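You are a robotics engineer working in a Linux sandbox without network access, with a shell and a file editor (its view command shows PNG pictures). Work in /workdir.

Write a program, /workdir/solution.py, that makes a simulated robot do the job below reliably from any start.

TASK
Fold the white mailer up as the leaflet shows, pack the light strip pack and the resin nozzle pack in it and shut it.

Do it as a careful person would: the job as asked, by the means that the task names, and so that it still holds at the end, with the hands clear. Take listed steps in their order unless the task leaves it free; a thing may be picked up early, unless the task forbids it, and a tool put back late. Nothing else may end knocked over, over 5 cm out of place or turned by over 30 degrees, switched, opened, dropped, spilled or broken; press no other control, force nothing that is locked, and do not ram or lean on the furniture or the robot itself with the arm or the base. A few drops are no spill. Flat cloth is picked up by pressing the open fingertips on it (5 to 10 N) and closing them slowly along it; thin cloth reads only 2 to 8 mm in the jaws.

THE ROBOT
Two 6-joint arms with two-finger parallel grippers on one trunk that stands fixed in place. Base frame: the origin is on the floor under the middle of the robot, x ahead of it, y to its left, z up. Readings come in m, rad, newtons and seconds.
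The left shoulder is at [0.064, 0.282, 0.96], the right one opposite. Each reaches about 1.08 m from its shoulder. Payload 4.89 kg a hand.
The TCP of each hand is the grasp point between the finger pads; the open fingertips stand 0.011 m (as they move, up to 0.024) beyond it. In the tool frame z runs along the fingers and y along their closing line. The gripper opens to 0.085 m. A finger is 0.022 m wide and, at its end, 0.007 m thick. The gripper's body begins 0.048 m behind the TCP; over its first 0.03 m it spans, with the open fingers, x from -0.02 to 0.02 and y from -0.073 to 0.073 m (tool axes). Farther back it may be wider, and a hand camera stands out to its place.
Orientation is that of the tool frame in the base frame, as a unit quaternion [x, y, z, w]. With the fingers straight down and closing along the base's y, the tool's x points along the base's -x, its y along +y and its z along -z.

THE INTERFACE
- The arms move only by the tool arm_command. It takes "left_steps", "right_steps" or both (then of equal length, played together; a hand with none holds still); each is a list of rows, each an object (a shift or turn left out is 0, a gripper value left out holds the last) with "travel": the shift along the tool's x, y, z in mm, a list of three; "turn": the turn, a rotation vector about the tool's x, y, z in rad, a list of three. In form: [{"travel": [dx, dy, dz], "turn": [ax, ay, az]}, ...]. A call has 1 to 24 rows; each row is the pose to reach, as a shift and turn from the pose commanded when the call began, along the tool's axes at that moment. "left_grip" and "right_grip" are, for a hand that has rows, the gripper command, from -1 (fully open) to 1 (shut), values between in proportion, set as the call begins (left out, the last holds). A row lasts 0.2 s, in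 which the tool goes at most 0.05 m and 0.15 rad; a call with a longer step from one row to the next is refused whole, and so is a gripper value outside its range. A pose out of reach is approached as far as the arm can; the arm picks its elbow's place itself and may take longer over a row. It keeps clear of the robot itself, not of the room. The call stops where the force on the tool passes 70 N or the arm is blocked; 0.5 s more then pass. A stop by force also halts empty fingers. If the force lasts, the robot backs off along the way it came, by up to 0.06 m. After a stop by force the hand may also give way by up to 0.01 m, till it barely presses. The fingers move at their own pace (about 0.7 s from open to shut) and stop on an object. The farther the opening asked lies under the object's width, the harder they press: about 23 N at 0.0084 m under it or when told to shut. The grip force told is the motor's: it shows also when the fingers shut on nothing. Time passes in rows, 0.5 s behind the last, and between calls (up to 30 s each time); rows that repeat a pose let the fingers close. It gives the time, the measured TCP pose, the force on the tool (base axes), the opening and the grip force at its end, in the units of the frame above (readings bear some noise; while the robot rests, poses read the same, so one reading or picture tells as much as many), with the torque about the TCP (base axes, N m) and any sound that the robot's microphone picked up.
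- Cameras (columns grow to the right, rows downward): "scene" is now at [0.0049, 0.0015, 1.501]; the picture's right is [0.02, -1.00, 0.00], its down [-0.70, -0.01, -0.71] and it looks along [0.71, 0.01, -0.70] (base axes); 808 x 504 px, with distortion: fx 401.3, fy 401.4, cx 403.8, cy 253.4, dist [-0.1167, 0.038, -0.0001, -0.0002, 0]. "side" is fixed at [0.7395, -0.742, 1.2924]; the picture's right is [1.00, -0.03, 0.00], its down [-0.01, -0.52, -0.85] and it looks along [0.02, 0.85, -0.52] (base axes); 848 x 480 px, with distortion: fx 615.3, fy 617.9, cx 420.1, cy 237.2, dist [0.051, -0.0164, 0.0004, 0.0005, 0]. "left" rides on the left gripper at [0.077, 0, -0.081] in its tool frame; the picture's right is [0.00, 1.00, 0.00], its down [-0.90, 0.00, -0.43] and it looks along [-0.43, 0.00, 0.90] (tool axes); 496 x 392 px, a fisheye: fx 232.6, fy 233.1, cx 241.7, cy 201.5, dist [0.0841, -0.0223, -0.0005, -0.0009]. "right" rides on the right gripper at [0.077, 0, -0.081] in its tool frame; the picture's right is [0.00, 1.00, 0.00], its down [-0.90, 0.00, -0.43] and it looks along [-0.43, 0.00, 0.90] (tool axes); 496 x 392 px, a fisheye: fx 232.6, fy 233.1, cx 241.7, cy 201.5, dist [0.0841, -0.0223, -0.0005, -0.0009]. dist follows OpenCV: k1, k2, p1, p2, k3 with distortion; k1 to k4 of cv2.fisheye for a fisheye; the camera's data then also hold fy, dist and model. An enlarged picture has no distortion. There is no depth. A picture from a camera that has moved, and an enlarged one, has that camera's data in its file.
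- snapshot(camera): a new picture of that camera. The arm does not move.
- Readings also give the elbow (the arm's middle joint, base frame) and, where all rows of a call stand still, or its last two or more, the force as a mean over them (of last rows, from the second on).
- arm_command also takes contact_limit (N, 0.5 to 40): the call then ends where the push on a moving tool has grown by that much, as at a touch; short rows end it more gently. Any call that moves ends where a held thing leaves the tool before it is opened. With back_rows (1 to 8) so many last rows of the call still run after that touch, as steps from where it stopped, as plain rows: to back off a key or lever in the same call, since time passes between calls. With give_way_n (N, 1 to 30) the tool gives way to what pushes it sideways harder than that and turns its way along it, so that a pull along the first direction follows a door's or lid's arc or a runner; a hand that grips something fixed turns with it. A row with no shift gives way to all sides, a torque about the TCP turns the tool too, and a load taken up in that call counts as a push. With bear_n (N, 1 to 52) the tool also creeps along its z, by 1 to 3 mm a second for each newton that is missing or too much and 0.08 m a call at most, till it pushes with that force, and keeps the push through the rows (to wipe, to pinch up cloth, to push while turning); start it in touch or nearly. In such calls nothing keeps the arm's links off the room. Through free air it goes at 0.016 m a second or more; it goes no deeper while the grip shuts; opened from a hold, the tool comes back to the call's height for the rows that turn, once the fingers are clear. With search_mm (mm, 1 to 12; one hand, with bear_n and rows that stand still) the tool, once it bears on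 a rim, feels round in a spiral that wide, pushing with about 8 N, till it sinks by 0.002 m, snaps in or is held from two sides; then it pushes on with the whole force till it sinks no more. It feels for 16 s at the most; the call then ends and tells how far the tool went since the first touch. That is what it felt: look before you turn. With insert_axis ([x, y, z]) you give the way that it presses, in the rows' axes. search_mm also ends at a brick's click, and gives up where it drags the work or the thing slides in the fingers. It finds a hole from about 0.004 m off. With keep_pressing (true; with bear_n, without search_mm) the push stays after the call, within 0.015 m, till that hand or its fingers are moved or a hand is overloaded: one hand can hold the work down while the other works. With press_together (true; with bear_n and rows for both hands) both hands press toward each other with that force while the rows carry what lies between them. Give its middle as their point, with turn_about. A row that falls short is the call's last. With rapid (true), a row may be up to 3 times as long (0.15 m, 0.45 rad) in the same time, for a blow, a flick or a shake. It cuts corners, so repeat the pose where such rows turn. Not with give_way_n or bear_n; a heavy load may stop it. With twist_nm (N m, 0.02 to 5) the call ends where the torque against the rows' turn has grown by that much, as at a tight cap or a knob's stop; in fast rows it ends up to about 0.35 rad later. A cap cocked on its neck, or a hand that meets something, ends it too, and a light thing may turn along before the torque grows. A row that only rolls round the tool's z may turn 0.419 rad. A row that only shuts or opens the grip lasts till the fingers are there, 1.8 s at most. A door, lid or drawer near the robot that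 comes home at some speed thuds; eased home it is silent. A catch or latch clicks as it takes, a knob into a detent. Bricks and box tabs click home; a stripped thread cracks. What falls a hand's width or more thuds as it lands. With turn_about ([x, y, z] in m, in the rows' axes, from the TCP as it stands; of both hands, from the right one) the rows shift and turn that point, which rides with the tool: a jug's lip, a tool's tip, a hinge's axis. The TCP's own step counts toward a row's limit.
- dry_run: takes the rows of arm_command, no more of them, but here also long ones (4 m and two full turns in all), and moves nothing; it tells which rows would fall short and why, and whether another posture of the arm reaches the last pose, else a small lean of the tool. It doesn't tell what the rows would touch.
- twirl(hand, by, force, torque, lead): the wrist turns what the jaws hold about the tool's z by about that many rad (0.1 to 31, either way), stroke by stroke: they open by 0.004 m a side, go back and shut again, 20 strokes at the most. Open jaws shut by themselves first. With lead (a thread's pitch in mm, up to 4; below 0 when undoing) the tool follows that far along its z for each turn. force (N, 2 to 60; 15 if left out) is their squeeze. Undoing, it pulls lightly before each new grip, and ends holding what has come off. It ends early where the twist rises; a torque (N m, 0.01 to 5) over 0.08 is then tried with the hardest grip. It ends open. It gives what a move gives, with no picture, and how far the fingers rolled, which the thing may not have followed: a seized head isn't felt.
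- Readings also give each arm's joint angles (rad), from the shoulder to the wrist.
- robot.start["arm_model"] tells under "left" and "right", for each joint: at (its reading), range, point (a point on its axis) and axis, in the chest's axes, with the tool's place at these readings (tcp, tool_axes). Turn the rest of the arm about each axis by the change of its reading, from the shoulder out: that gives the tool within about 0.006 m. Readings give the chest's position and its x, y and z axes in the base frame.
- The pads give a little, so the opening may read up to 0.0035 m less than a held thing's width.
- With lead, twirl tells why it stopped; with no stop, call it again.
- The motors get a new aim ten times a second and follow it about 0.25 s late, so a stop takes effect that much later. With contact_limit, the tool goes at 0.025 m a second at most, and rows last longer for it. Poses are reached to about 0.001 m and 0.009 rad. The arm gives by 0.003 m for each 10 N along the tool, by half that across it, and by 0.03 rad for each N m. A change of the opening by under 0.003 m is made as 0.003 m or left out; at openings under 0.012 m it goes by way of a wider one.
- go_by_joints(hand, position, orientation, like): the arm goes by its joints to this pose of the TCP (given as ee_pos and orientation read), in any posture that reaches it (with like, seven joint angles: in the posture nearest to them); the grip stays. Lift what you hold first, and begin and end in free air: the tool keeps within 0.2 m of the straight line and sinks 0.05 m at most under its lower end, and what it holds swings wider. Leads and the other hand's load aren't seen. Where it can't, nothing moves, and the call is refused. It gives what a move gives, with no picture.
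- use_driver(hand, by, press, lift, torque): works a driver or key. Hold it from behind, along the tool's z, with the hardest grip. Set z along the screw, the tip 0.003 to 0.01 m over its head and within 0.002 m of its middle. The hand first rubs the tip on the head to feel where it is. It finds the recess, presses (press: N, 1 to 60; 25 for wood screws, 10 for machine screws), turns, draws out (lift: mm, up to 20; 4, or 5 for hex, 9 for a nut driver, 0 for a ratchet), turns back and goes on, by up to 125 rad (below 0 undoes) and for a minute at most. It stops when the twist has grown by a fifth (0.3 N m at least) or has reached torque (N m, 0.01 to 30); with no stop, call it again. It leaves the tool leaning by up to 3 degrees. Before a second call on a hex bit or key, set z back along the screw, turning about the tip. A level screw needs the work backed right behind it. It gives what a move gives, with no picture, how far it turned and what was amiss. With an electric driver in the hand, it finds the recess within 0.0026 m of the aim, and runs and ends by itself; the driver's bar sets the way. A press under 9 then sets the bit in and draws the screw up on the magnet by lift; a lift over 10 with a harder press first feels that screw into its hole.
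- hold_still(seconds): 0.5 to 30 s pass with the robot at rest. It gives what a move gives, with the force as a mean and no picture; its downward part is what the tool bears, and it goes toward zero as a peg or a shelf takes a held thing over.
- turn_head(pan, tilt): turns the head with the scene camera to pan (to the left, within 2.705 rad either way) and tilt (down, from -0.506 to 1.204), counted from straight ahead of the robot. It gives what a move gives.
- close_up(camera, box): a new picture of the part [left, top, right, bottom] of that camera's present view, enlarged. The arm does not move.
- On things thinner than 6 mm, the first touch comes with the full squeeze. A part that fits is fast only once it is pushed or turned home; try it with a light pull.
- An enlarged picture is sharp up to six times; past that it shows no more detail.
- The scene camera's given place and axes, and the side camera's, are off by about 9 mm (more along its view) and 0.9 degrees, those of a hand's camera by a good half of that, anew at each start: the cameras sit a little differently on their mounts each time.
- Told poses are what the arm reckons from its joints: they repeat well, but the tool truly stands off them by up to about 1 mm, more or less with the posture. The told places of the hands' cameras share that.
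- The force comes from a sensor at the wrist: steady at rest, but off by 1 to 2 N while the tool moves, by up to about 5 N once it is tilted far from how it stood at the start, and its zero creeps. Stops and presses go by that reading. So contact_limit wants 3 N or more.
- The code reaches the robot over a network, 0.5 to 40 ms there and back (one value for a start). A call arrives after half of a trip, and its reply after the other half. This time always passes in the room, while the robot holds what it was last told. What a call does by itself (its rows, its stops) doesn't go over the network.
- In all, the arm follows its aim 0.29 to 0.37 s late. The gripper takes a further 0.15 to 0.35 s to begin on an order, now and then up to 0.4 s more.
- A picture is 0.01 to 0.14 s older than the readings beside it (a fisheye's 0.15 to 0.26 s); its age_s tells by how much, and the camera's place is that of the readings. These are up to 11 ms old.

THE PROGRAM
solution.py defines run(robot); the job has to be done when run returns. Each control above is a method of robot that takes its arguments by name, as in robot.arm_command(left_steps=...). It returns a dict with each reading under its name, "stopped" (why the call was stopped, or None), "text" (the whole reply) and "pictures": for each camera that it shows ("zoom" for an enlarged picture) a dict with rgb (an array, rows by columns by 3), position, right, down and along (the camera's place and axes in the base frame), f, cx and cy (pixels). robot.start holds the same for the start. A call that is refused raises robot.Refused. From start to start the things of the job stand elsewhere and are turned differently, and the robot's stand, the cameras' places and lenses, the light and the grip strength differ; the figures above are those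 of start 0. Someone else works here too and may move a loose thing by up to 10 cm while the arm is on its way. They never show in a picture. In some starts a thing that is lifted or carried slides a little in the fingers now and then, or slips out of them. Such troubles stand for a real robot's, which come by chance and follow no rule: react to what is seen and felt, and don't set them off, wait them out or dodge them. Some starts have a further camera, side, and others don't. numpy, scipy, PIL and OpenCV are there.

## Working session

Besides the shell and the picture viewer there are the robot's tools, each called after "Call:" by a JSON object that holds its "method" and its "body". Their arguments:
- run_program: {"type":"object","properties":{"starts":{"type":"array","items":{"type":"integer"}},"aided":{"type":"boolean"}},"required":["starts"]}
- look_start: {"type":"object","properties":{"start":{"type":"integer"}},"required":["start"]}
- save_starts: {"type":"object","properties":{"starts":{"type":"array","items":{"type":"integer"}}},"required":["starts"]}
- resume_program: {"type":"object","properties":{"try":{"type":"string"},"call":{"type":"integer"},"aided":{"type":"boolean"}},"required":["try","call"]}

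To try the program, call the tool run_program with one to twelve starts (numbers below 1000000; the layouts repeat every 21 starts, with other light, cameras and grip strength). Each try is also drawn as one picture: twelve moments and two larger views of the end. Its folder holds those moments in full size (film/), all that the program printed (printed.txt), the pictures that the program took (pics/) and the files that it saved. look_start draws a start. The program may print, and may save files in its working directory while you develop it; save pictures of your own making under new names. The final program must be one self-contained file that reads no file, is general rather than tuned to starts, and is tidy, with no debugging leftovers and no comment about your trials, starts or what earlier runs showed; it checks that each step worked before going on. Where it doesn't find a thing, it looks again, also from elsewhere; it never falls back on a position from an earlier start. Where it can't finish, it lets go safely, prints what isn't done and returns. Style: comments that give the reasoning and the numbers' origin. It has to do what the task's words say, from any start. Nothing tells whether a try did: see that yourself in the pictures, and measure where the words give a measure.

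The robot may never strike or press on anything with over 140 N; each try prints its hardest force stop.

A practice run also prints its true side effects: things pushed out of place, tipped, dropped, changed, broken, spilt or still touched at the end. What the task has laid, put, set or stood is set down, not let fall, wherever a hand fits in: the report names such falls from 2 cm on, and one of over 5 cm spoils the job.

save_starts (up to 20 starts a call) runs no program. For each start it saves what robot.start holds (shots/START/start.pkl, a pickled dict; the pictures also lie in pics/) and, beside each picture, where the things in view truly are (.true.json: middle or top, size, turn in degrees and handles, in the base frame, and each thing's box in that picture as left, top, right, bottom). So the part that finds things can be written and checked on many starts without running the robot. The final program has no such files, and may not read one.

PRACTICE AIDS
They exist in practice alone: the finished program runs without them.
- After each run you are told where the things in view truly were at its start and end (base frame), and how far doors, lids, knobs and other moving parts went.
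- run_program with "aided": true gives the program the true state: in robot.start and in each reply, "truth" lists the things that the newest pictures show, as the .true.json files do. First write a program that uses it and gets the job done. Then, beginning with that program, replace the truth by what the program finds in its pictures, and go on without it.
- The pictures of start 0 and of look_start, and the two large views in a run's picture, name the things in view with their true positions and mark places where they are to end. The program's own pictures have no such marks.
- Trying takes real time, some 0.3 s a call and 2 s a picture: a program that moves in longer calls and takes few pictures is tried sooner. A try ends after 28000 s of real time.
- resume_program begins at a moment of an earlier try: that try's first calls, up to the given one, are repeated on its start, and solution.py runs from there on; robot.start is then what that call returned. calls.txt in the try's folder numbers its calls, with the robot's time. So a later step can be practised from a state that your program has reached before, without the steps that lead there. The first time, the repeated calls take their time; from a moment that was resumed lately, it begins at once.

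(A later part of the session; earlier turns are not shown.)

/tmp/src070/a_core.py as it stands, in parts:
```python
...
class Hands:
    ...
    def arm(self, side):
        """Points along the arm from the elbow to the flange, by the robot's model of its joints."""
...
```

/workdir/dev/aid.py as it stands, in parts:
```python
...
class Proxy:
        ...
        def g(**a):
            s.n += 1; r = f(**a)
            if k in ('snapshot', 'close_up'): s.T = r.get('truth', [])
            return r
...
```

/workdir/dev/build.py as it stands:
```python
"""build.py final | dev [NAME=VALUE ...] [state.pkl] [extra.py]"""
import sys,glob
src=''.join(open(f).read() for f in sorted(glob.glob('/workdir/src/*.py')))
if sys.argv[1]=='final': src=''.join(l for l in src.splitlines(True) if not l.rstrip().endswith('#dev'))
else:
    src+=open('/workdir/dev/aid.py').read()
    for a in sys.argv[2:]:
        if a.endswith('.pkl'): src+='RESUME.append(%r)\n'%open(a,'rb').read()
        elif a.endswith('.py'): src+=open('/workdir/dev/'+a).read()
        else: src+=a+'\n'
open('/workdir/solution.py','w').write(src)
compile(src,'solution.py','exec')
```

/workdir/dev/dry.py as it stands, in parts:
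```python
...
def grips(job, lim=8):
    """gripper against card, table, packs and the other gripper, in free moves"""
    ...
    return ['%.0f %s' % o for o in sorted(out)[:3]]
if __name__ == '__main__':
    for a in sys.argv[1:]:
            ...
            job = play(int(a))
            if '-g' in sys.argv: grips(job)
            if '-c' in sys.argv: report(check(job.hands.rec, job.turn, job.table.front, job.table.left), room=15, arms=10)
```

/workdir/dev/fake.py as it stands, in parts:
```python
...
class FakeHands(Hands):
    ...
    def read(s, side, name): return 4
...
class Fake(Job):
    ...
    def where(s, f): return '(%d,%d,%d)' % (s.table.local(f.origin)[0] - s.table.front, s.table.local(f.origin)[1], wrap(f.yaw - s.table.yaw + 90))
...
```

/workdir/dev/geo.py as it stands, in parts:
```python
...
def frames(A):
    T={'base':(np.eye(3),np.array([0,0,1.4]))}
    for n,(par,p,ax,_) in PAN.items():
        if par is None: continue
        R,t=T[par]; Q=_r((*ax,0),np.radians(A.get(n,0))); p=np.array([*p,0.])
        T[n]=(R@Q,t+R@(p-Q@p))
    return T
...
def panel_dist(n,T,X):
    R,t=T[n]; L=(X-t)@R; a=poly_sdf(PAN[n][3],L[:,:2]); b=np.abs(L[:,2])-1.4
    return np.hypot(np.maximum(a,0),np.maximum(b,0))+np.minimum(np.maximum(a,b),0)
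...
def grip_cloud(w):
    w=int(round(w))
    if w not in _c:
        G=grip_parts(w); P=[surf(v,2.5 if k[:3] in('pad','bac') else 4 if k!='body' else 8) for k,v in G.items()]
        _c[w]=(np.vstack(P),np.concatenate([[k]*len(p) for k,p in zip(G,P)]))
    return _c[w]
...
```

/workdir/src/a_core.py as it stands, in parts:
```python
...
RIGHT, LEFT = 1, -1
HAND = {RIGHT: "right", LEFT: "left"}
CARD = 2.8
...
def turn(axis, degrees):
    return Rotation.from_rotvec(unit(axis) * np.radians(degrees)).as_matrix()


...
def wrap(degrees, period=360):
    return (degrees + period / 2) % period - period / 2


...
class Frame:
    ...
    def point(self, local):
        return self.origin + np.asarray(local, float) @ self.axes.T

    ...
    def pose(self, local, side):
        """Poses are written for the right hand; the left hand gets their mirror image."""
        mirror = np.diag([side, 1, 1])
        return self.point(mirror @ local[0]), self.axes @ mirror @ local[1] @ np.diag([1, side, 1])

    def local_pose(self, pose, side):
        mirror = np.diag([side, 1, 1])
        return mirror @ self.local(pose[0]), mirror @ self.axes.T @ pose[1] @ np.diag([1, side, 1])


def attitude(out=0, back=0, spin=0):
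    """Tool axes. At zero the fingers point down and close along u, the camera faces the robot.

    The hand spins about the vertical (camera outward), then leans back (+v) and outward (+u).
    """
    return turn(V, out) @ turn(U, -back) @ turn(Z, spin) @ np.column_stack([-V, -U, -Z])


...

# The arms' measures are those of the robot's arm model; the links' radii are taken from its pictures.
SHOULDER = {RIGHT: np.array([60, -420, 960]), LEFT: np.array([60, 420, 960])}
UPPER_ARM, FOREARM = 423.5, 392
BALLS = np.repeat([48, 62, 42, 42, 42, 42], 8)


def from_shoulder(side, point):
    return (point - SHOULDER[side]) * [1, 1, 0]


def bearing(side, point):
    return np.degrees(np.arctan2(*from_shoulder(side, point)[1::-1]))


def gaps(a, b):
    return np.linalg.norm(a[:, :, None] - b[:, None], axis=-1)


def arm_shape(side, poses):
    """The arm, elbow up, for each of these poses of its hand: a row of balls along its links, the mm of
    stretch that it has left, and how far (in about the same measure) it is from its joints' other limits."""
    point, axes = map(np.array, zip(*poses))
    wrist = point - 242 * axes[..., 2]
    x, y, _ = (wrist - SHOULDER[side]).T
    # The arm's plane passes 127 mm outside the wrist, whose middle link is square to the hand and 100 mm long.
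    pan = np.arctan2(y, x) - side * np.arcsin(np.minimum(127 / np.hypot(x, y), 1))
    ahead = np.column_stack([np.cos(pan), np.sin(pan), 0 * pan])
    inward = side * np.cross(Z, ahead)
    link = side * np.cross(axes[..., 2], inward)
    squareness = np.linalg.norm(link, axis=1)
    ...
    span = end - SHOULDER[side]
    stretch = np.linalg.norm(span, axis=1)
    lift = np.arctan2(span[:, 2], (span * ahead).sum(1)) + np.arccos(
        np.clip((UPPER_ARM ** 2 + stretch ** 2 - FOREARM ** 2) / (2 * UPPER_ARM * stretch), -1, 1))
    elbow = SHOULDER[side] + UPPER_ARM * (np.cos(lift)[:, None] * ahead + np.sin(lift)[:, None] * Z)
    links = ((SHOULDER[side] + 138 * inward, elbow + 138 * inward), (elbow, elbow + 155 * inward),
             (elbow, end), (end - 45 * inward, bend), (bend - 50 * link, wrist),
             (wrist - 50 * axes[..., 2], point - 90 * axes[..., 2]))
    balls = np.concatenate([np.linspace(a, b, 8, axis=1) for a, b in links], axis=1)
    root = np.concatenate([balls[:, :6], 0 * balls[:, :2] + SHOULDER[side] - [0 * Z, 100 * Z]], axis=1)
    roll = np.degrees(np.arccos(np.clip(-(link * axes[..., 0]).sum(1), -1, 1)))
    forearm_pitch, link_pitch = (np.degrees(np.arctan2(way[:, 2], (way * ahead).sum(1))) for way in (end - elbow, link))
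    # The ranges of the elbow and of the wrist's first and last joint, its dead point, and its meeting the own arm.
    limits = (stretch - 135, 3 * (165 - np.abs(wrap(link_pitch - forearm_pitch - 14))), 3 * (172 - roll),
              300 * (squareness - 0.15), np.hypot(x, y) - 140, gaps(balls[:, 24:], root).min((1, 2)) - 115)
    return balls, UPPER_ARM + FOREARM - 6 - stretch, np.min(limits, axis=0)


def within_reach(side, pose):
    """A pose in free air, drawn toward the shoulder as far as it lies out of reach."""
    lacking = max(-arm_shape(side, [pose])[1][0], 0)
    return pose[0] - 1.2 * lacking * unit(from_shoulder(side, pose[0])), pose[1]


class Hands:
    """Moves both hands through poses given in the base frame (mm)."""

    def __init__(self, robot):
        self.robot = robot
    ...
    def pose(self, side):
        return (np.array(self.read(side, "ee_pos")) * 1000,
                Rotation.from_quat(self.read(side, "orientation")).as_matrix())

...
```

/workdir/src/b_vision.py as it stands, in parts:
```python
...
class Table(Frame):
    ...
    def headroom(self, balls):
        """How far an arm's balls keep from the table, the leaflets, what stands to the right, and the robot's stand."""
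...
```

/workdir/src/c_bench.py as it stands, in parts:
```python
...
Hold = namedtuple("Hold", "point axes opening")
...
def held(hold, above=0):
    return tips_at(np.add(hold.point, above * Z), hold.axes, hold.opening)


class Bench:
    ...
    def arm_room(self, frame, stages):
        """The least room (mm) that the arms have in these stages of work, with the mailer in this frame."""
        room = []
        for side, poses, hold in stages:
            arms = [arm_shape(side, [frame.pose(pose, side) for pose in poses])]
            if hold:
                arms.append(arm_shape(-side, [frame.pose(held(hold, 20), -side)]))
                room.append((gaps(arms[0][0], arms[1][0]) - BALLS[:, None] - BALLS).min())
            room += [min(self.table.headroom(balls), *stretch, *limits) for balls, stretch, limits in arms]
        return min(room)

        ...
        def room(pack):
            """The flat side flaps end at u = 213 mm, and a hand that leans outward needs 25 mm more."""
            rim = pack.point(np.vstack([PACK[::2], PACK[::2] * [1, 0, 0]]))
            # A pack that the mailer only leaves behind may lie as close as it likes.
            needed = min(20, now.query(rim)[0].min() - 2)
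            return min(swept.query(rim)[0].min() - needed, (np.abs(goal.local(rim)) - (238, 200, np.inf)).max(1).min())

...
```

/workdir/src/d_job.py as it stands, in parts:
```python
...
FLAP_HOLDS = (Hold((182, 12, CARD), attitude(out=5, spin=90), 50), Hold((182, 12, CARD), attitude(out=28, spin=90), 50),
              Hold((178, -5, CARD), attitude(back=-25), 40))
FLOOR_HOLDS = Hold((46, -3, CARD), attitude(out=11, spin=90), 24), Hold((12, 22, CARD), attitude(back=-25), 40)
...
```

```bash
cd /workdir && cat > /tmp/t7.py <<'EOF'
exec(open('/workdir/dev/fake.py').read())
from scipy.optimize import minimize
B,NEG=pickle.load(open('/tmp/bound.pkl','rb'))
def geom(side,p):
    b=arm_shape(side,[p])[0][0]
    return b, p[0]+p[1]@[80,0,-95], p[0]+np.linspace([0,0,-60],[0,0,0],3)@p[1].T
def feat(side,p,other,own):
    b,cam,tip=geom(side,p); s=side if own else -side; ob=b if own else arm_shape(-side,[other])[0][0]
    d=lambda X,Y: np.linalg.norm(np.atleast_2d(X)[:,None]-np.atleast_2d(Y),axis=2).min()
    F=[b[24:32],b[32:40],b[40:],cam,tip]
    R=[np.linspace(SHOULDER[s],SHOULDER[s]-150*Z,4), np.linspace(SHOULDER[s],ob[0],4), ob[:8]]
    return np.array([[d(f,r) for r in R] for f in F])
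pos=[];neg=[]
for side,why,p,other in B:
    if 'body' in why and side==LEFT: pos.append((1,feat(side,p,other,True)))
    elif 'other' in why: pos.append((0,feat(side,p,other,False)))
for side,p,other in NEG[::2]:
    neg.append((1,feat(side,p,other,True)))
    if side==RIGHT: neg.append((0,feat(side,p,other,False)))
P=np.array([f for _,f in pos]);N=np.array([f for _,f in neg]);po=np.array([o for o,_ in pos]);no=np.array([o for o,_ in neg])
pickle.dump((P,N,po,no),open('/tmp/feat.pkl','wb'))
def marg(x,F): return (F-x[:5,None]-x[5:8]).min((1,2))
def cost(x):
    m=marg(x,P); n=marg(x,N)
    return (np.where(m>0,4,1)*m**2).mean()+ (np.minimum(n,0)**2).mean()*5
best=None
rng=np.random.default_rng(0)
for k in range(8):
    r=minimize(cost,np.r_[42,42,50,40,50,100,90,60]+rng.normal(0,12,8),method='Powell')
    if best is None or r.fun<best.fun: best=r
x=best.x; x=np.r_[x[:5]-x[0]+42,x[5:]+x[0]-42]
print(x.round(),best.fun)
for o in (1,0):
    print(o,np.sort(marg(x,P[po==o])).round().astype(int)); print(np.sort(marg(x,N[no==o]))[:20].round())
EOF
python3 /tmp/t7.py; grep -n "def headroom" -A22 src/b_vision.py
```

```text
[ 42.   7.  37.  20.  56. 120.  90.  73.] 354.82153110367665
1 [-46 -44 -34 -25 -24 -22 -18 -15 -15 -15 -15 -14 -14 -14 -14 -14 -14 -14
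 -13 -13 -13 -13 -12 -12 -12 -12 -12 -12 -12 -12 -12 -12 -12 -12 -12 -12
 -12 -12 -12 -11 -11 -11 -11 -11 -11 -11 -11 -11 -11 -10 -10 -10 -10 -10
 -10 -10 -10 -10 -10 -10 -10  -9  -9  -9  -9  -9  -9  -9  -9  -9  -9  -9
  -8  -8  -8  -8  -8  -8  -8  -7  -7  -7  -7  -7  -7  -7  -7  -7  -7  -7
  -7  -7  -7  -7  -6  -6  -6  -6  -6  -5  -5  -5  -4  -4  -4  -4  -3  -3
  -3  -3  -3  -3  -3  -2  -2  -1   0   0   0   1   3   3   3   4  13  16
  16  18  21  23  40  57  65]
[-44. -16. -14. -11. -11. -10. -10.  -9.  -8.  -8.  -8.  -8.  -8.  -7.
  -7.  -7.  -6.  -6.  -6.  -6.]
0 [-42 -32 -27 -26 -26 -26 -26 -25 -23 -23 -23 -23 -22 -21 -21 -21 -21 -20
 -20 -19 -19 -18 -17 -17 -16 -16 -15 -15 -14 -13 -12 -12 -12 -12 -11 -11
 -11 -11 -11 -11 -10 -10 -10  -9  -9  -9  -9  -8  -8  -8  -8  -8  -7  -7
  -7  -7  -7  -6  -6  -6  -6  -6  -6  -5  -5  -5  -5  -5  -5  -5  -4  -4
  -4  -4  -3  -3  -3  -3  -3  -2  -2  -2  -2  -2  -2  -1  -1  -1  -1  -1
  -1  -1   0   0   0   0   1   1   1   1   1   1   1   1   1   2   2   2
   3   4   4   4   4   4   4   4   4   5   5   5   5   5   6   6   6   7
   7   7   7   8   8   8   8   9   9  10  10  11  11  12  13  13  17  18
  20  20  21]
[-39. -29. -23. -20. -20. -19. -19. -19. -17. -17. -16. -16. -15. -15.
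 -15. -14. -14. -14. -13. -13.]
375:    def headroom(self, balls):
376-        """How far an arm's balls keep from the table, the leaflets, what stands to the right, and the robot's stand."""
377-        x, y, z = np.moveaxis(self.local(balls), -1, 0)
378-        # A counter, 135 mm higher than the table, begins 185 mm to its right; bottles stand well back on it.
379-        gaps = [np.maximum(self.front - x, z), np.maximum(self.back - x, z - 300) - 10,
380-                np.maximum(y - self.right + 185, z - 135) - 45, np.maximum(y - self.right + 270, z - 330) - 10,
381-                np.maximum(balls[..., 0] - 160, balls[..., 2] - 800)]
382-        return (np.min(gaps, axis=0) - BALLS).min()
383-
384-
385-# The packs are cartons of 84 x 48 x 17 mm.
386-PACK = np.array([(u, v, z) for u in (-24, 24) for v in (-42, 42) for z in (0, 17)], float)
387-PACKS = ("light strip pack", "resin nozzle pack")
388-# The range of hue (degrees) and the least saturation: blue print, orange print and yellow cloth.
389-COLOURS = {"light strip pack": (200, 232, 0.28), "resin nozzle pack": (10, 34, 0.36), "duster": (38, 62, 0.4)}
390-
391-
392-def coloured(camera, name, grey):
393-    """Which pixels have this thing's colour, once the light's cast is taken out with the table's grey."""
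394-    balanced = cv2.GaussianBlur(camera.picture["rgb"] * (grey.mean() / grey), (0, 0), 0.7).astype("f4")
395-    hue, saturation, value = cv2.split(cv2.cvtColor(balanced, cv2.COLOR_RGB2HSV))
396-    low, high, least = COLOURS[name]
397-    return ((hue > low) & (hue < high) & (saturation > least) & (value > 0.3 * grey.mean())).astype("u1")
```

```bash
cd /workdir && cp -r src /tmp/src079 && (for n in $(seq 0 20); do echo $n; done | xargs -P 8 -n 1 python3 dev/dry.py > /tmp/dry_before.txt; sort -n /tmp/dry_before.txt | cut -c1-420); nproc
```

```text
0 590 287 L(162,-260,0) d d (22,49,0)#0:20 | (22,49,0)#0:20 | (22,49,0)#0:36 | (22,49,0)#0:73 | (22,49,0)#0:49 | (22,49,0)#0:73 | (22,49,0)#0:39 (22,49,0)#0:43 | (22,49,0)#0:39 s (22,94,0)#0:28 | s (62,49,0)#0:77 | (62,49,0)#0:77 | (62,49,0)#0:47 | (62,49,0)#0:86 | (62,49,0)#0:43 | 5s
1 640 137 d d (22,-101,0)#0:48 | (22,-101,0)#0:48 | (22,-101,0)#0:49 | (22,-101,0)#0:73 | (22,-101,0)#0:49 | (22,-101,0)#0:73 | (22,-101,0)#0:39 (22,-101,0)#0:43 | (22,-101,0)#0:39 (22,-101,0)#0:32 | s (62,-101,0)#0:77 | (62,-101,0)#0:77 | (62,-101,0)#0:44 | (62,-101,0)#0:89 | (62,-101,0)#0:43 | 4s
2 590 237 d d (22,-1,0)#0:27 | (22,-1,0)#0:27 | (22,-1,0)#0:43 | (22,-1,0)#0:73 | (22,-1,0)#0:49 | (22,-1,0)#0:73 | (22,-1,0)#0:39 (22,-1,0)#0:43 | (22,-1,0)#0:39 (22,-1,0)#0:4 | s (62,-1,0)#0:77 | (62,-1,0)#0:77 | (62,-1,0)#0:55 | (62,-1,0)#0:91 | (62,-1,0)#0:43 | 4s
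3 640 237 L(182,-350,0) d d (22,-1,0)#0:33 | (22,-1,0)#0:33 | (22,-1,0)#0:42 | (22,-1,0)#0:73 | (22,-1,0)#0:49 | (22,-1,0)#0:73 | (22,-1,0)#0:39 (22,-1,0)#0:43 | (22,-1,0)#0:39 (22,-1,0)#0:1 | s (62,-1,0)#0:77 | (62,-1,0)#0:77 | (62,-1,0)#0:54 | (62,-1,0)#0:91 | (62,-1,0)#0:43 | 4s
4 590 287 d d (22,49,0)#0:20 | (22,49,0)#0:20 | (22,49,0)#0:36 | (22,49,0)#0:73 | (22,49,0)#0:49 | (22,49,0)#0:73 | (22,49,0)#0:39 (22,49,0)#0:43 | (22,49,0)#0:39 s (22,94,0)#0:28 | s (62,49,0)#0:77 | (62,49,0)#0:77 | (62,49,0)#0:47 | (62,49,0)#0:86 | (62,49,0)#0:43 | 4s
5 590 287 d (22,49,0)#0:20 | (22,49,0)#0:20 | (22,49,0)#0:36 | (22,49,0)#0:73 | (22,49,0)#0:49 | (22,49,0)#0:73 | (22,49,0)#0:39 (22,49,0)#0:43 | (22,49,0)#0:39 s (22,94,0)#0:28 | s (62,49,0)#0:77 | (62,49,0)#0:77 | (62,49,0)#0:47 | (62,49,0)#0:86 | (62,49,0)#0:43 | 4s
6 590 287 d (22,49,0)#0:20 | (22,49,0)#0:20 | (22,49,0)#0:36 | (22,49,0)#0:73 | (22,49,0)#0:49 | (22,49,0)#0:73 | (22,49,0)#0:39 (22,49,0)#0:43 | (22,49,0)#0:39 s (22,94,0)#0:28 | s (62,49,0)#0:77 | (62,49,0)#0:77 | (62,49,0)#0:47 | (62,49,0)#0:86 | (62,49,0)#0:43 | 4s
7 590 287 L(222,-280,0) d d d (22,49,0)#0:20 | (22,49,0)#0:20 | (22,49,0)#0:36 | (22,49,0)#0:73 | (22,49,0)#0:49 | (22,49,0)#0:73 | (22,49,0)#0:39 (22,49,0)#0:43 | (22,49,0)#0:39 s (22,94,0)#0:28 | s (62,49,0)#0:77 | (62,49,0)#0:77 | (62,49,0)#0:47 | (62,49,0)#0:86 | (62,49,0)#0:43 | 6s
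8 590 287 L(302,-250,0) d d d (22,49,0)#0:20 | (22,49,0)#0:20 | (22,49,0)#0:36 | (22,49,0)#0:73 | (22,49,0)#0:49 | (22,49,0)#0:73 | (22,49,0)#0:39 (22,49,0)#0:43 | (22,49,0)#0:39 s (22,94,0)#0:28 | s (62,49,0)#0:77 | (62,49,0)#0:77 | (62,49,0)#0:47 | (62,49,0)#0:86 | (62,49,0)#0:43 | 6s
9 590 287 L(92,-270,0) R(212,-280,0) d d (22,49,0)#0:20 | (22,49,0)#0:20 | (22,49,0)#0:36 | (22,49,0)#0:73 | (22,49,0)#0:49 | (22,49,0)#0:73 | (22,49,0)#0:39 (22,49,0)#0:43 | (22,49,0)#0:39 s (22,94,0)#0:28 | s (62,49,0)#0:77 | (62,49,0)#0:77 | (62,49,0)#0:47 | (62,49,0)#0:86 | (62,49,0)#0:43 | 6s
10 590 287 L(82,-260,0) d (22,49,0)#0:20 | (22,49,0)#0:20 | (22,49,0)#0:36 | (22,49,0)#0:73 | (22,49,0)#0:49 | (22,49,0)#0:73 | (22,49,0)#0:39 (22,49,0)#0:43 | (22,49,0)#0:39 s (22,94,0)#0:28 | s (62,49,0)#0:77 | (62,49,0)#0:77 | (62,49,0)#0:47 | (62,49,0)#0:86 | (62,49,0)#0:43 | 4s
11 690 287 L(92,-280,0) d d d (22,49,0)#3:11 | (22,49,0)#3:11 | (22,49,0)#0:36 | (22,49,0)#0:73 | (22,49,0)#0:49 | (22,49,0)#0:73 | (22,49,0)#0:39 (22,49,0)#0:43 | (22,49,0)#0:39 s (22,94,0)#0:28 | s (62,49,0)#0:77 | (62,49,0)#0:77 | (62,49,0)#0:48 | (62,49,0)#0:32 | (62,49,0)#1:43 | 8s
12 590 287 L(112,-260,0) d d (22,49,0)#0:20 | (22,49,0)#0:20 | (22,49,0)#0:36 | (22,49,0)#0:73 | (22,49,0)#0:49 | (22,49,0)#0:73 | (22,49,0)#0:39 (22,49,0)#0:43 | (22,49,0)#0:39 s (22,94,0)#0:28 | s (62,49,0)#0:77 | (62,49,0)#0:77 | (62,49,0)#0:47 | (62,49,0)#0:86 | (62,49,0)#0:43 | 5s
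13 590 287 L(102,-270,0) R(292,-270,0) d d d (22,49,0)#0:20 | (22,49,0)#0:20 | (22,49,0)#0:36 | (22,49,0)#0:73 | (22,49,0)#0:49 | (22,49,0)#0:73 | (22,49,0)#0:39 (22,49,0)#0:43 | (22,49,0)#0:39 s (22,94,0)#0:28 | s (62,49,0)#0:77 | (62,49,0)#0:77 | (62,49,0)#0:47 | (62,49,0)#0:86 | (62,49,0)#0:43 | 6s
14 640 237 R(312,-310,0) L(202,-330,0) d d d (22,-1,0)#0:33 | (22,-1,0)#0:33 | (22,-1,0)#0:42 | (22,-1,0)#0:73 | (22,-1,0)#0:49 | (22,-1,0)#0:73 | (22,-1,0)#0:39 (22,-1,0)#0:43 | (22,-1,0)#0:39 (22,-1,0)#0:1 | s (62,-1,0)#0:77 | (62,-1,0)#0:77 | (62,-1,0)#0:54 | (62,-1,0)#0:91 | (62,-1,0)#0:43 | 6s
15 590 237 d (22,-1,0)#0:27 | (22,-1,0)#0:27 | (22,-1,0)#0:43 | (22,-1,0)#0:73 | (22,-1,0)#0:49 | (22,-1,0)#0:73 | (22,-1,0)#0:39 (22,-1,0)#0:43 | (22,-1,0)#0:39 (22,-1,0)#0:4 | s (62,-1,0)#0:77 | (62,-1,0)#0:77 | (62,-1,0)#0:55 | (62,-1,0)#0:91 | (62,-1,0)#0:43 | 4s
16 590 287 d (22,49,0)#0:20 | (22,49,0)#0:20 | (22,49,0)#0:36 | (22,49,0)#0:73 | (22,49,0)#0:49 | (22,49,0)#0:73 | (22,49,0)#0:39 (22,49,0)#0:43 | (22,49,0)#0:39 s (22,94,0)#0:28 | s (62,49,0)#0:77 | (62,49,0)#0:77 | (62,49,0)#0:47 | (62,49,0)#0:86 | (62,49,0)#0:43 | 3s
17 590 287 d (22,49,0)#0:20 | (22,49,0)#0:20 | (22,49,0)#0:36 | (22,49,0)#0:73 | (22,49,0)#0:49 | (22,49,0)#0:73 | (22,49,0)#0:39 (22,49,0)#0:43 | (22,49,0)#0:39 s (22,94,0)#0:28 | R(342,-350,0) s (62,49,0)#0:77 | (62,49,0)#0:77 | (62,49,0)#0:47 | (62,49,0)#0:86 | (62,49,0)#0:43 | 3s
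18 590 237 L(342,-220,0) d (22,-1,0)#0:27 | (22,-1,0)#0:27 | (22,-1,0)#0:43 | (22,-1,0)#0:73 | (22,-1,0)#0:49 | (22,-1,0)#0:73 | (22,-1,0)#0:39 (22,-1,0)#0:43 | (22,-1,0)#0:39 (22,-1,0)#0:4 | s (62,-1,0)#0:77 | (62,-1,0)#0:77 | (62,-1,0)#0:55 | (62,-1,0)#0:91 | (62,-1,0)#0:43 | 2s
19 590 187 d (22,-51,0)#0:34 | (22,-51,0)#0:34 | (22,-51,0)#0:49 | (22,-51,0)#0:73 | (22,-51,0)#0:49 | (22,-51,0)#0:73 | (22,-51,0)#0:39 (22,-51,0)#0:43 | (22,-51,0)#0:39 (22,-51,0)#0:21 | s (62,-51,0)#0:77 | (62,-51,0)#0:77 | (62,-51,0)#0:65 | (62,-51,0)#0:90 | (62,-51,0)#0:43 | 2s
20 640 337 d d (22,98,0)#2:42 | (22,98,0)#2:42 | s (22,98,-45)#0:32 | s (22,83,-30)#0:23 | s (62,53,0)#2:20 | s (102,99,-30)#1:44 | s (22,98,0)#0:27 s (62,53,-30)#0:21 | L(372,-300,0) R(402,-190,0) s (22,-231,0)#1:20 s (82,-66,-45)#1:20 | s (62,99,0)#0:34 | (62,99,0)#0:34 | s (22,114,-30)#0:20 | s (22,-96,-30)#1:20 | s (102,-171,-30)#0:22 | 13s
2
```

```bash
cd /workdir && python3 - <<'EOF'
import re
p='src/a_core.py'; s=open(p).read()
old=s[s.index("# The arms' measures are those"):s.index("def from_shoulder")]
new='''# The arms' measures are those of the robot's arm model; the links' radii are taken from its pictures.
SHOULDER = {RIGHT: np.array([60, -420, 960]), LEFT: np.array([60, 420, 960])}
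UPPER_ARM, FOREARM = 423.5, 392
LINKS = np.repeat([48, 62, 42, 42, 42, 42], 8)
# dry_run tells how far the robot keeps its wrists, palms, hand cameras and fingers (TOOL) from
# its shoulders' mounts, its shoulders and its upper arms (ROOT).
TOOL, ROOT = np.repeat([42, 37, 20, 56], [8, 8, 1, 1]), np.repeat([120, 90, 73], [4, 4, 8])

# An arm in a row of poses: the middles of balls of the radii above, the mm of stretch that it has
# left, and how far (in about the same measure) it is from its other limits.
Arm = namedtuple("Arm", "links tool root stretch limits")


'''
s=s.replace(old,new)
old=s[s.index("def gaps(a, b):"):s.index("    point, axes = map(np.array, zip(*poses))")]
new='''def gap(a, radii_a, b, radii_b):
    """The least room between two sets of balls, in each pose."""
    return (np.linalg.norm(a[:, :, None] - b[:, None], axis=-1) - radii_a[:, None] - radii_b).min((1, 2))


def arm_shape(side, poses):
    """The arm, elbow up, for each of these poses of its hand."""
'''
s=s.replace(old,new)
old=s[s.index("    balls = np.concatenate([np.linspace(a, b, 8"):s.index("def within_reach")]
new='''    balls = np.concatenate([np.linspace(a, b, 8, axis=1) for a, b in links], axis=1)
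    camera, fingers = (point[:, None] + (axes @ place)[:, None] for place in ([80, 0, -95], [0, 0, -30]))
    tool = np.concatenate([balls[:, 24:32], balls[:, 40:], camera, fingers], axis=1)
    shoulder = SHOULDER[side] + 0 * inward
    root = np.concatenate([np.linspace(shoulder, b, 4, axis=1) for b in (shoulder - 150 * Z, balls[:, 0])]
                          + [balls[:, :8]], axis=1)
    roll = np.degrees(np.arccos(np.clip(-(link * axes[..., 0]).sum(1), -1, 1)))
    forearm_pitch, link_pitch = (np.degrees(np.arctan2(way[:, 2], (way * ahead).sum(1))) for way in (end - elbow, link))
    # The ranges of the elbow and of the wrist's first and last joint, its dead point, and its meeting the own arm.
    limits = (stretch - 135, 3 * (165 - np.abs(wrap(link_pitch - forearm_pitch - 14))), 3 * (172 - roll),
              300 * (squareness - 0.15), np.hypot(x, y) - 140, gap(tool, TOOL, root, ROOT))
    return Arm(balls, tool, root, UPPER_ARM + FOREARM - 6 - stretch, np.min(limits, axis=0))


def between_arms(a, b):
    return min(gap(a.links, LINKS, b.links, LINKS).min(), gap(a.tool, TOOL, b.root, ROOT).min(),
               gap(b.tool, TOOL, a.root, ROOT).min())


'''
s=s.replace(old,new)
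s=s.replace("lacking = max(-arm_shape(side, [pose])[1][0], 0)","lacking = max(-arm_shape(side, [pose]).stretch[0], 0)")
open(p,'w').write(s)
p='src/b_vision.py'; s=open(p).read()
print([l for l in s.split('\n') if 'BALLS' in l or 'arm_shape' in l])
s=s.replace('BALLS','LINKS')
open(p,'w').write(s)
p='src/c_bench.py'; s=open(p).read()
s=s.replace('''                room.append((gaps(arms[0][0], arms[1][0]) - BALLS[:, None] - BALLS).min())
            room += [min(self.table.headroom(balls), *stretch, *limits) for balls, stretch, limits in arms]''','''                room.append(between_arms(*arms))
            room += [min(self.table.headroom(arm.links), *arm.stretch, *arm.limits) for arm in arms]''')
open(p,'w').write(s)
EOF
grep -n "arm_shape\|BALLS\|gaps(" src/* dev/*.py | grep -v "^src/a_core"
```

```text
['        return (np.min(gaps, axis=0) - BALLS).min()', '            for centre, radius in zip(arm_shape(side, [pose])[0][0], BALLS + 10):']
src/b_vision.py:464:            for centre, radius in zip(arm_shape(side, [pose])[0][0], LINKS + 10):
src/c_bench.py:286:            arms = [arm_shape(side, [frame.pose(pose, side) for pose in poses])]
src/c_bench.py:288:                arms.append(arm_shape(-side, [frame.pose(held(hold, 20), -side)]))
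dev/dry.py:40:        arms = {side: arm_shape(side, [frame.pose(p, side) for p in poses])}
dev/dry.py:42:            arms[-side] = arm_shape(-side, [frame.pose(held(hold, 20), -side)])
dev/dry.py:43:            g = gaps(arms[side][0], arms[-side][0]) - BALLS[:, None] - BALLS; i = np.unravel_index(g.argmin(), g.shape)
dev/dry.py:49:                g = g - BALLS; i = np.unravel_index(g.argmin(), g.shape); out.append((g.min(), f'st{k} {HAND[s][0]} {n} pose{i[0]} link{i[1] // 8}'))
```

```bash
cd /workdir && sed -i 's/zip(arm_shape(side, \[pose\])\[0\]\[0\], LINKS + 10)/zip(arm_shape(side, [pose]).links[0], LINKS + 10)/' src/b_vision.py && python3 - <<'EOF'
p='dev/dry.py'; s=open(p).read()
s=s.replace("""            g = gaps(arms[side][0], arms[-side][0]) - BALLS[:, None] - BALLS; i = np.unravel_index(g.argmin(), g.shape)
            out.append((g.min(), f'st{k} arms pose{i[0]} {i[1] // 8},{i[2] // 8}'))
        for s, (balls, stretch, limits) in arms.items():""","""            out.append((between_arms(*arms.values()), f'st{k} arms'))
        for s, (balls, _, _, stretch, limits) in arms.items():""").replace('BALLS','LINKS')
s=s.replace("if __name__ ==","""def selfcheck(job, lim=8):
    W = {}
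    for r in job.hands.rec:
        A = {s: arm_shape(s, [r[1][s]]) for s in HAND}
        for s in HAND:
            loc = r[3].local_pose(r[1][s], s)[0].round().astype(int).tolist()
            for k, v in (('own', gap(A[s].tool, TOOL, A[s].root, ROOT)[0]), ('other', gap(A[s].tool, TOOL, A[-s].root, ROOT)[0]), ('limits', A[s].limits[0] + 1), ('far', A[s].stretch[0] + 8)):
                W[r[0], s] = min(W.get((r[0], s), (1e9,)), (round(v), k, loc, job.where(r[3])))
    for k, v in W.items():
        if v[0] < lim: print('   SELF', k, v)
if __name__ ==""").replace("            if '-g' in sys.argv: grips(job)","            if '-g' in sys.argv: grips(job)\n            if '-s' in sys.argv: selfcheck(job)")
open(p,'w').write(s)
EOF
python3 dev/dry.py 20 0 11 1 -s | cut -c1-700
```

```text
20 640 337 d d (22,98,0)#2:42 | (22,98,0)#2:42 | s (62,69,-60)#0:20 | L(372,-300,0) R(402,-190,0) s (22,-6,-15)#0:20 | s (62,99,0)#2:20 | s (102,99,-30)#1:44 | s (22,98,0)#0:39 s (62,9,-30)#0:21 | s (22,-246,0)#1:16 s (82,-66,-45)#1:20 | s (62,99,0)#0:44 | (62,99,0)#0:44 | s (82,-6,-75)#0:26 | s (22,-96,-30)#1:20 | s (102,-171,-30)#0:22 | 20s
   SELF ('ftl right wing:bend/swing', 1) (5, 'other', [72, 8, 124], '(82,-6,-75)')
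   SELF ('ftl right wing:bend', 1) (5, 'other', [75, 8, 124], '(82,-6,-75)')
0 590 287 L(162,-260,0) d d (22,49,0)#0:20 | (22,49,0)#0:20 | (22,49,0)#0:36 | (22,49,0)#0:73 | (22,49,0)#0:49 | (22,49,0)#0:73 | (22,49,0)#0:39 (22,49,0)#0:43 | (22,49,0)#0:39 s (22,94,0)#0:28 | s (62,49,0)#0:77 | (62,49,0)#0:77 | (62,49,0)#0:47 | (62,49,0)#0:86 | (62,49,0)#0:43 | 1s
11 690 287 L(92,-280,0) d d d (22,49,0)#3:11 | (22,49,0)#3:11 | (22,49,0)#0:36 | (22,49,0)#0:73 | (22,49,0)#0:49 | (22,49,0)#0:73 | (22,49,0)#0:39 (22,49,0)#0:43 | (22,49,0)#0:39 s (22,94,0)#0:28 | s (62,49,0)#0:77 | (62,49,0)#0:77 | (62,49,0)#0:48 | (62,49,0)#0:32 | (62,49,0)#1:43 | 2s
1 640 137 d d (22,-101,0)#0:48 | (22,-101,0)#0:48 | (22,-101,0)#0:49 | (22,-101,0)#0:73 | (22,-101,0)#0:49 | (22,-101,0)#0:73 | (22,-101,0)#0:39 (22,-101,0)#0:43 | (22,-101,0)#0:39 (22,-101,0)#0:32 | s (62,-101,0)#0:77 | (62,-101,0)#0:77 | (62,-101,0)#0:44 | (62,-101,0)#0:89 | (62,-101,0)#0:43 | 1s
```

```bash
cd /workdir && python3 dev/dry.py 20 -c -g -x | cut -c1-330
```

```text
ltbat table's edge (22,98,0)#2:42 ['42 st0 r stand pose0 link4', '42 st1 r stand pose0 link4', '43 st1 r far pose3']
ftfa back walls (22,98,0)#2:42 ['42 st0 r stand pose0 link4', '42 st1 r stand pose0 link4', '43 st1 r far pose3']
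ftr back ear (62,69,-60)#0:20 ['21 st0 r far pose4', '21 st0 arms', '46 st0 r counter pose0 link3']
ftr front ear (22,-6,-15)#0:20 ['21 st0 r far pose4', '74 st0 r table pose3 link5', '77 st0 r counter pose3 link3']
ftl back ear (62,99,0)#2:20 ['21 st0 l limit pose4', '30 st0 r far pose0', '49 st0 l table pose2 link5']
ftl front ear (102,99,-30)#1:44 ['44 st0 r far pose0', '70 st0 l limit pose2', '74 st0 l table pose3 link5']
falt right wall (22,98,0)#0:39 ['40 st0 r table pose1 link5', '46 st0 l limit pose0', '50 st0 r counter pose4 link3']
falt right wall (62,9,-30)#0:21 ['22 st0 r counter pose0 link3', '28 st1 l limit pose0', '31 st1 arms']
falt left wall (22,-246,0)#1:16 ['16 st0 r counter pose0 link3', '31 st0 l limit pose4', '40 st0 l table pose1 link5']
falt left wall (82,-66,-45)#1:20 ['21 st1 r far pose2', '43 st0 l table pose1 link5', '45 st0 r counter pose0 link3']
ptl strip pack (62,99,0)#0:44 ['45 st0 l limit pose4', '77 st0 l table pose3 link5', '112 st0 l stand pose0 link0']
ptr nozzle pack (62,99,0)#0:44 ['45 st0 l limit pose4', '77 st0 l table pose3 link5', '112 st0 l stand pose0 link0']
ftl right wing (82,-6,-75)#0:26 ['26 st0 r far pose3', '29 st0 arms', '37 st0 r counter pose0 link3']
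ftl left wing (22,-96,-30)#1:20 ['20 st0 r far pose0', '40 st0 l limit pose3', '63 st0 l stand pose3 link4']
s the lid (102,-171,-30)#0:22 ['22 st0 l limit pose2', '23 st0 l table pose2 link4', '34 st0 r far pose0']
20 640 337 d d (22,98,0)#2:42 | (22,98,0)#2:42 | s (62,69,-60)#0:20 | L(372,-300,0) R(402,-190,0) s (22,-6,-15)#0:20 | s (62,99,0)#2:20 | s (102,99,-30)#1:44 | s (22,98,0)#0:39 s (62,9,-30)#0:21 | s (22,-246,0)#1:16 s (82,-66,-45)#1:20 | s (62,99,0)#0:44 | (62,99,0)#0:44 | s (82,-6,-75)#0:26 | s (22,-96,-30)#1:20 | s (102,-171,-
```

```bash
cd /workdir && cat > /tmp/t8.py <<'EOF'
exec(open('/workdir/dev/fake.py').read())
print(list(geo.PAN))
for name,hold in (('0',FLAP_HOLDS[0]),('1',FLAP_HOLDS[1]),('2',FLAP_HOLDS[2]),('2b',Hold((180,-5,CARD),turn(Z,25)@attitude(back=-25),40)),('2c',Hold((182,-5,CARD),turn(Z,35)@attitude(back=-25),40))):
    p,R=held(hold); C,N=geo.grip_cloud(hold.opening); X=p+C@R.T
    out=[]
    for b in (100,120,135,145,151):
        F=geo.frames({'back':b,'front':88,'lid':0})
        out.append(min((round(geo.panel_dist(n,F,X).min()),n) for n in geo.PAN if n in ('Rwing','lid','tuck','Rbe','Rfe')))
    print(name,out)
EOF
python3 /tmp/t8.py; sed -n 1,60p dev/geo.py
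```

```text
['base', 'front', 'back', 'lid', 'tuck', 'Rfe', 'Rbe', 'Rwing', 'Rout', 'Rtop', 'Rin', 'Lfe', 'Lbe', 'Lwing', 'Lout', 'Ltop', 'Lin']
0 [(13, 'Rwing'), (11, 'Rwing'), (37, 'Rbe'), (37, 'Rbe'), (37, 'Rbe')]
1 [(39, 'Rbe'), (38, 'Rbe'), (38, 'Rbe'), (38, 'Rbe'), (38, 'Rbe')]
2 [(10, 'Rfe'), (10, 'Rfe'), (-1, 'Rwing'), (-1, 'Rwing'), (-1, 'Rwing')]
2b [(12, 'Rfe'), (12, 'Rfe'), (12, 'Rfe'), (8, 'Rwing'), (11, 'Rwing')]
2c [(18, 'Rfe'), (18, 'Rfe'), (18, 'Rfe'), (17, 'Rwing'), (18, 'Rfe')]
import numpy as np, cv2, pickle
from scipy.spatial.transform import Rotation as Rot
from scipy.spatial import ConvexHull, cKDTree
def _r(ax,a): return Rot.from_rotvec(np.asarray(ax,float)*a).as_matrix()
def mx(P): return [(-u,v) for u,v in P]
def my(P): return [(u,-v) for u,v in P]
def sym(P): return P+mx(P)[::-1]
EAR=[(84.8,57.2),(130.3,57.3),(134.2,61.3),(134.2,94.7),(109.3,109),(84.8,111.6)]
WING=[(77.1,114.5),(88.7,118),(100.6,125.8),(114.5,141.6),(126.5,160),(126.5,193.2),(77.1,210.3)]
OUT=[(88.2,-54),(93,-55.4),(147.1,-55.4),(147.1,55.4),(93,55.4),(88.2,54)]
TOP=[(147.1,-51.5),(154.1,-51.5),(154.1,51.5),(147.1,51.5)]
INN=[(154.1,-51.5),(210.1,-48.2),(210.1,48.2),(154.1,51.5)]
PAN={'base':(None,None,None,[(-88.2,-54),(88.2,-54),(88.2,54),(-88.2,54)]),
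 'front':('base',(0,-54),(-1,0),sym([(84.8,-54),(84.8,-113.2)])),
 'back':('base',(0,54),(1,0),sym([(84.8,54),(84.8,113.2)])),
 'lid':('back',(0,113.2),(1,0),sym([(77.1,113.2),(77.1,217.5)])),
 'tuck':('lid',(0,217.5),(1,0),sym([(72.2,217.5),(72.2,250),(66.3,264.4),(52,270.3)]))}
for s,n in ((1,'R'),(-1,'L')):
    f=(lambda P:P) if s>0 else mx
    PAN[n+'fe']=('front',(s*84.8,0),(0,-s),f(my(EAR))); PAN[n+'be']=('back',(s*84.8,0),(0,-s),f(EAR))
    PAN[n+'wing']=('lid',(s*77.1,0),(0,-s),f(WING)); PAN[n+'out']=('base',(s*88.2,0),(0,-s),f(OUT))
    PAN[n+'top']=(n+'out',(s*147.1,0),(0,-s),f(TOP)); PAN[n+'in']=(n+'top',(s*154.1,0),(0,-s),f(INN))
def frames(A):
    T={'base':(np.eye(3),np.array([0,0,1.4]))}
    for n,(par,p,ax,_) in PAN.items():
        if par is None: continue
        R,t=T[par]; Q=_r((*ax,0),np.radians(A.get(n,0))); p=np.array([*p,0.])
        T[n]=(R@Q,t+R@(p-Q@p))
    return T
def poly_sdf(P,Q):
    P=np.asarray(P,float); a=P; b=np.roll(P,-1,0); e=b-a
    w=Q[:,None,:]-a; t=np.clip((w*e).sum(-1)/(e*e).sum(-1),0,1)
    d=np.linalg.norm(w-t[...,None]*e,axis=-1).min(1)
    cr=e[:,0]*w[...,1]-e[:,1]*w[...,0]
    return np.where((cr>=0).all(1)|(cr<=0).all(1),-d,d)
def panel_dist(n,T,X):
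    R,t=T[n]; L=(X-t)@R; a=poly_sdf(PAN[n][3],L[:,:2]); b=np.abs(L[:,2])-1.4
    return np.hypot(np.maximum(a,0),np.maximum(b,0))+np.minimum(np.maximum(a,b),0)
def boxv(x,y,z): return np.array([(a,b,c) for a in x for b in y for c in z],float)
def prism(yz,hx): return np.array([(s*hx,y,z) for y,z in yz for s in (-1,1)],float)
def bar(a,b,r,hx): return prism([(p[0]+r*np.cos(t),p[1]+r*np.sin(t)) for p in (a,b) for t in np.arange(8)*np.pi/4],hx)
def tipz(w): return -77.5+np.sqrt(57.5**2-(w/2-5.6)**2)+44.3
def grip_parts(w):
    G={}; tz=tipz(w); h=w/2
    ang=np.arcsin((37-0)/57.5)-np.arcsin((h-5.6)/57.5)
    kn=np.array([30.6,-83.5])+31.8*np.array([np.cos(ang-0.13),np.sin(ang-0.13)])
    for s,n in ((1,'+'),(-1,'-')):
        m=np.array([1,s,1.])
        G['pad'+n]=boxv((-11,11),(h,h+6.5),(tz-37.5,tz))*m
        G['backing'+n]=prism([(h+6,tz-6),(h+10,tz-6),(h+12.5,tz-10),(h+12.5,tz-38),(h+6,tz-38)],7.5)*m
        G['follower'+n]=bar((h+7.6,tz-44.3),(h+25.6,tz-50.8),6,14)*m
        G['link'+n]=bar((13.2,-77.5),(h+7.6,tz-44.3),6,17.5)*m
        G['coupler'+n]=bar(kn,(h+25.6,tz-50.8),6,15)*m
        G['driver'+n]=bar((30.6,-83.5),kn,7,6)*m
    G['palm']=prism([(-22,-48.5),(22,-48.5),(41,-78),(37,-100),(-37,-100),(-41,-78)],19.5)
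    cyl=lambda r,z0,z1:np.array([(r*np.cos(t),r*np.sin(t),z) for t in np.arange(16)*np.pi/8 for z in (z0,z1)])
    G['body']=cyl(38,-98,-190)
    G['box']=boxv((-54,-31),(-14,14),(-120,-81))
    G['cam']=np.array([(x,y,z) for x,z in ((63,-92),(86,-82),(97,-105),(74,-116)) for y in (-13,13)],float)
    G['stalk']=np.array([(x,y,z) for x,z in ((36,-126),(36,-116),(72,-110),(70,-100)) for y in (-5,5)],float)
```

```bash
cd /workdir && python3 - <<'EOF'
p='src/d_job.py'; s=open(p).read()
s=s.replace("Hold((178, -5, CARD), attitude(back=-25), 40))","Hold((181, -5, CARD), turn(Z, 35) @ attitude(back=-25), 40))")
open(p,'w').write(s)
EOF
python3 dev/dry.py 20 -c -g -s | cut -c1-700; grep -n "duster" src/*.py; sed -n 280,310p /tmp/src070/c_bench.py
```

```text
20 640 337 d d (22,98,0)#2:42 | (22,98,0)#2:42 | s (62,69,-60)#0:20 | L(372,-300,0) R(402,-190,0) s (22,-6,-15)#0:20 | s (62,99,0)#2:20 | s (122,83,-15)#2:23 | s (22,98,0)#0:39 s (62,9,-30)#0:21 | s (22,-246,0)#1:16 s (82,-66,-45)#1:20 | s (62,99,0)#0:44 | (62,99,0)#0:44 | s (82,-6,-75)#0:26 | s (22,-96,-30)#1:20 | s (102,-171,-30)#0:22 | 17s
   SELF ('ftl right wing:bend/swing', 1) (5, 'other', [72, 8, 124], '(82,-6,-75)')
   SELF ('ftl right wing:bend', 1) (5, 'other', [75, 8, 124], '(82,-6,-75)')
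src/b_vision.py:389:COLOURS = {"light strip pack": (200, 232, 0.28), "resin nozzle pack": (10, 34, 0.36), "duster": (38, 62, 0.4)}
        axes = turn(Z, side * wrap(-90 - (hand_way[0, 3] + hand_way[-1, 3]) / 2)) @ attitude(back=-15)
        self.hold(side, 0, self.grip_point()[1], axes, 85 if self.flat() else 50, 14, height=110)
        pose = self.here(side)
        self.bear(side, 14, *[self.box.local_pose(self.frame_at(row).pose(pose, side), side) for row in hand_way],
                  step=13, still=3)
        self.box = self.frame_at(way[-1])
        self.let_go(side, (0, 0, 70))
        self.park(side)

    def duster_on_blank(self):
        """If the duster lies on the flat blank: a place beside the blank where it can be held."""
        middle = self.box.point(BLANK_MIDDLE)
        camera = self.eyes.zoom(middle + [(250, -50, 0), (-250, -50, 0), (250, 400, 0), (-250, 400, 0)])
        grid = plan_grid(middle - 400, middle + 400, middle[2] + 12, 5)
        pixels = camera.project(grid)
        cloth = sample(coloured(camera, "duster", self.eyes.greys["scene"]), pixels) * camera.shows(pixels)
        gap = cKDTree(self.box.point(EDGE_POINT[EDGE_CUT])[:, :2]).query(grid[..., :2])[0]
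        touch = grid[(cv2.erode(cloth, np.ones((3, 3), "u1")) > 0) & (gap < 4)]
        places = grid[(cv2.erode(cloth, np.ones((9, 9), "u1")) > 0) & (gap > 40)]
        if len(touch) and len(places):
            return places[np.linalg.norm(places - touch.mean(0), axis=1).argmin()]
        return None

    def bring_to(self, x, y, slack):
        """Squares the mailer to the table, with its base's middle at this place. `slack`: mm in u and v, degrees."""
        goal = Frame([x, y, self.box.origin[2]], -90)
        for _ in range(12):
            self.look()
            off, swing = goal.local(self.box.origin), abs(wrap(self.box.yaw - goal.yaw))
            if (np.abs([*off[:2], swing]) < slack).all():
                return
```

```bash
cd /workdir && python3 dev/build.py dev MAX_TROUBLES=4
```

```text
(no output)
```

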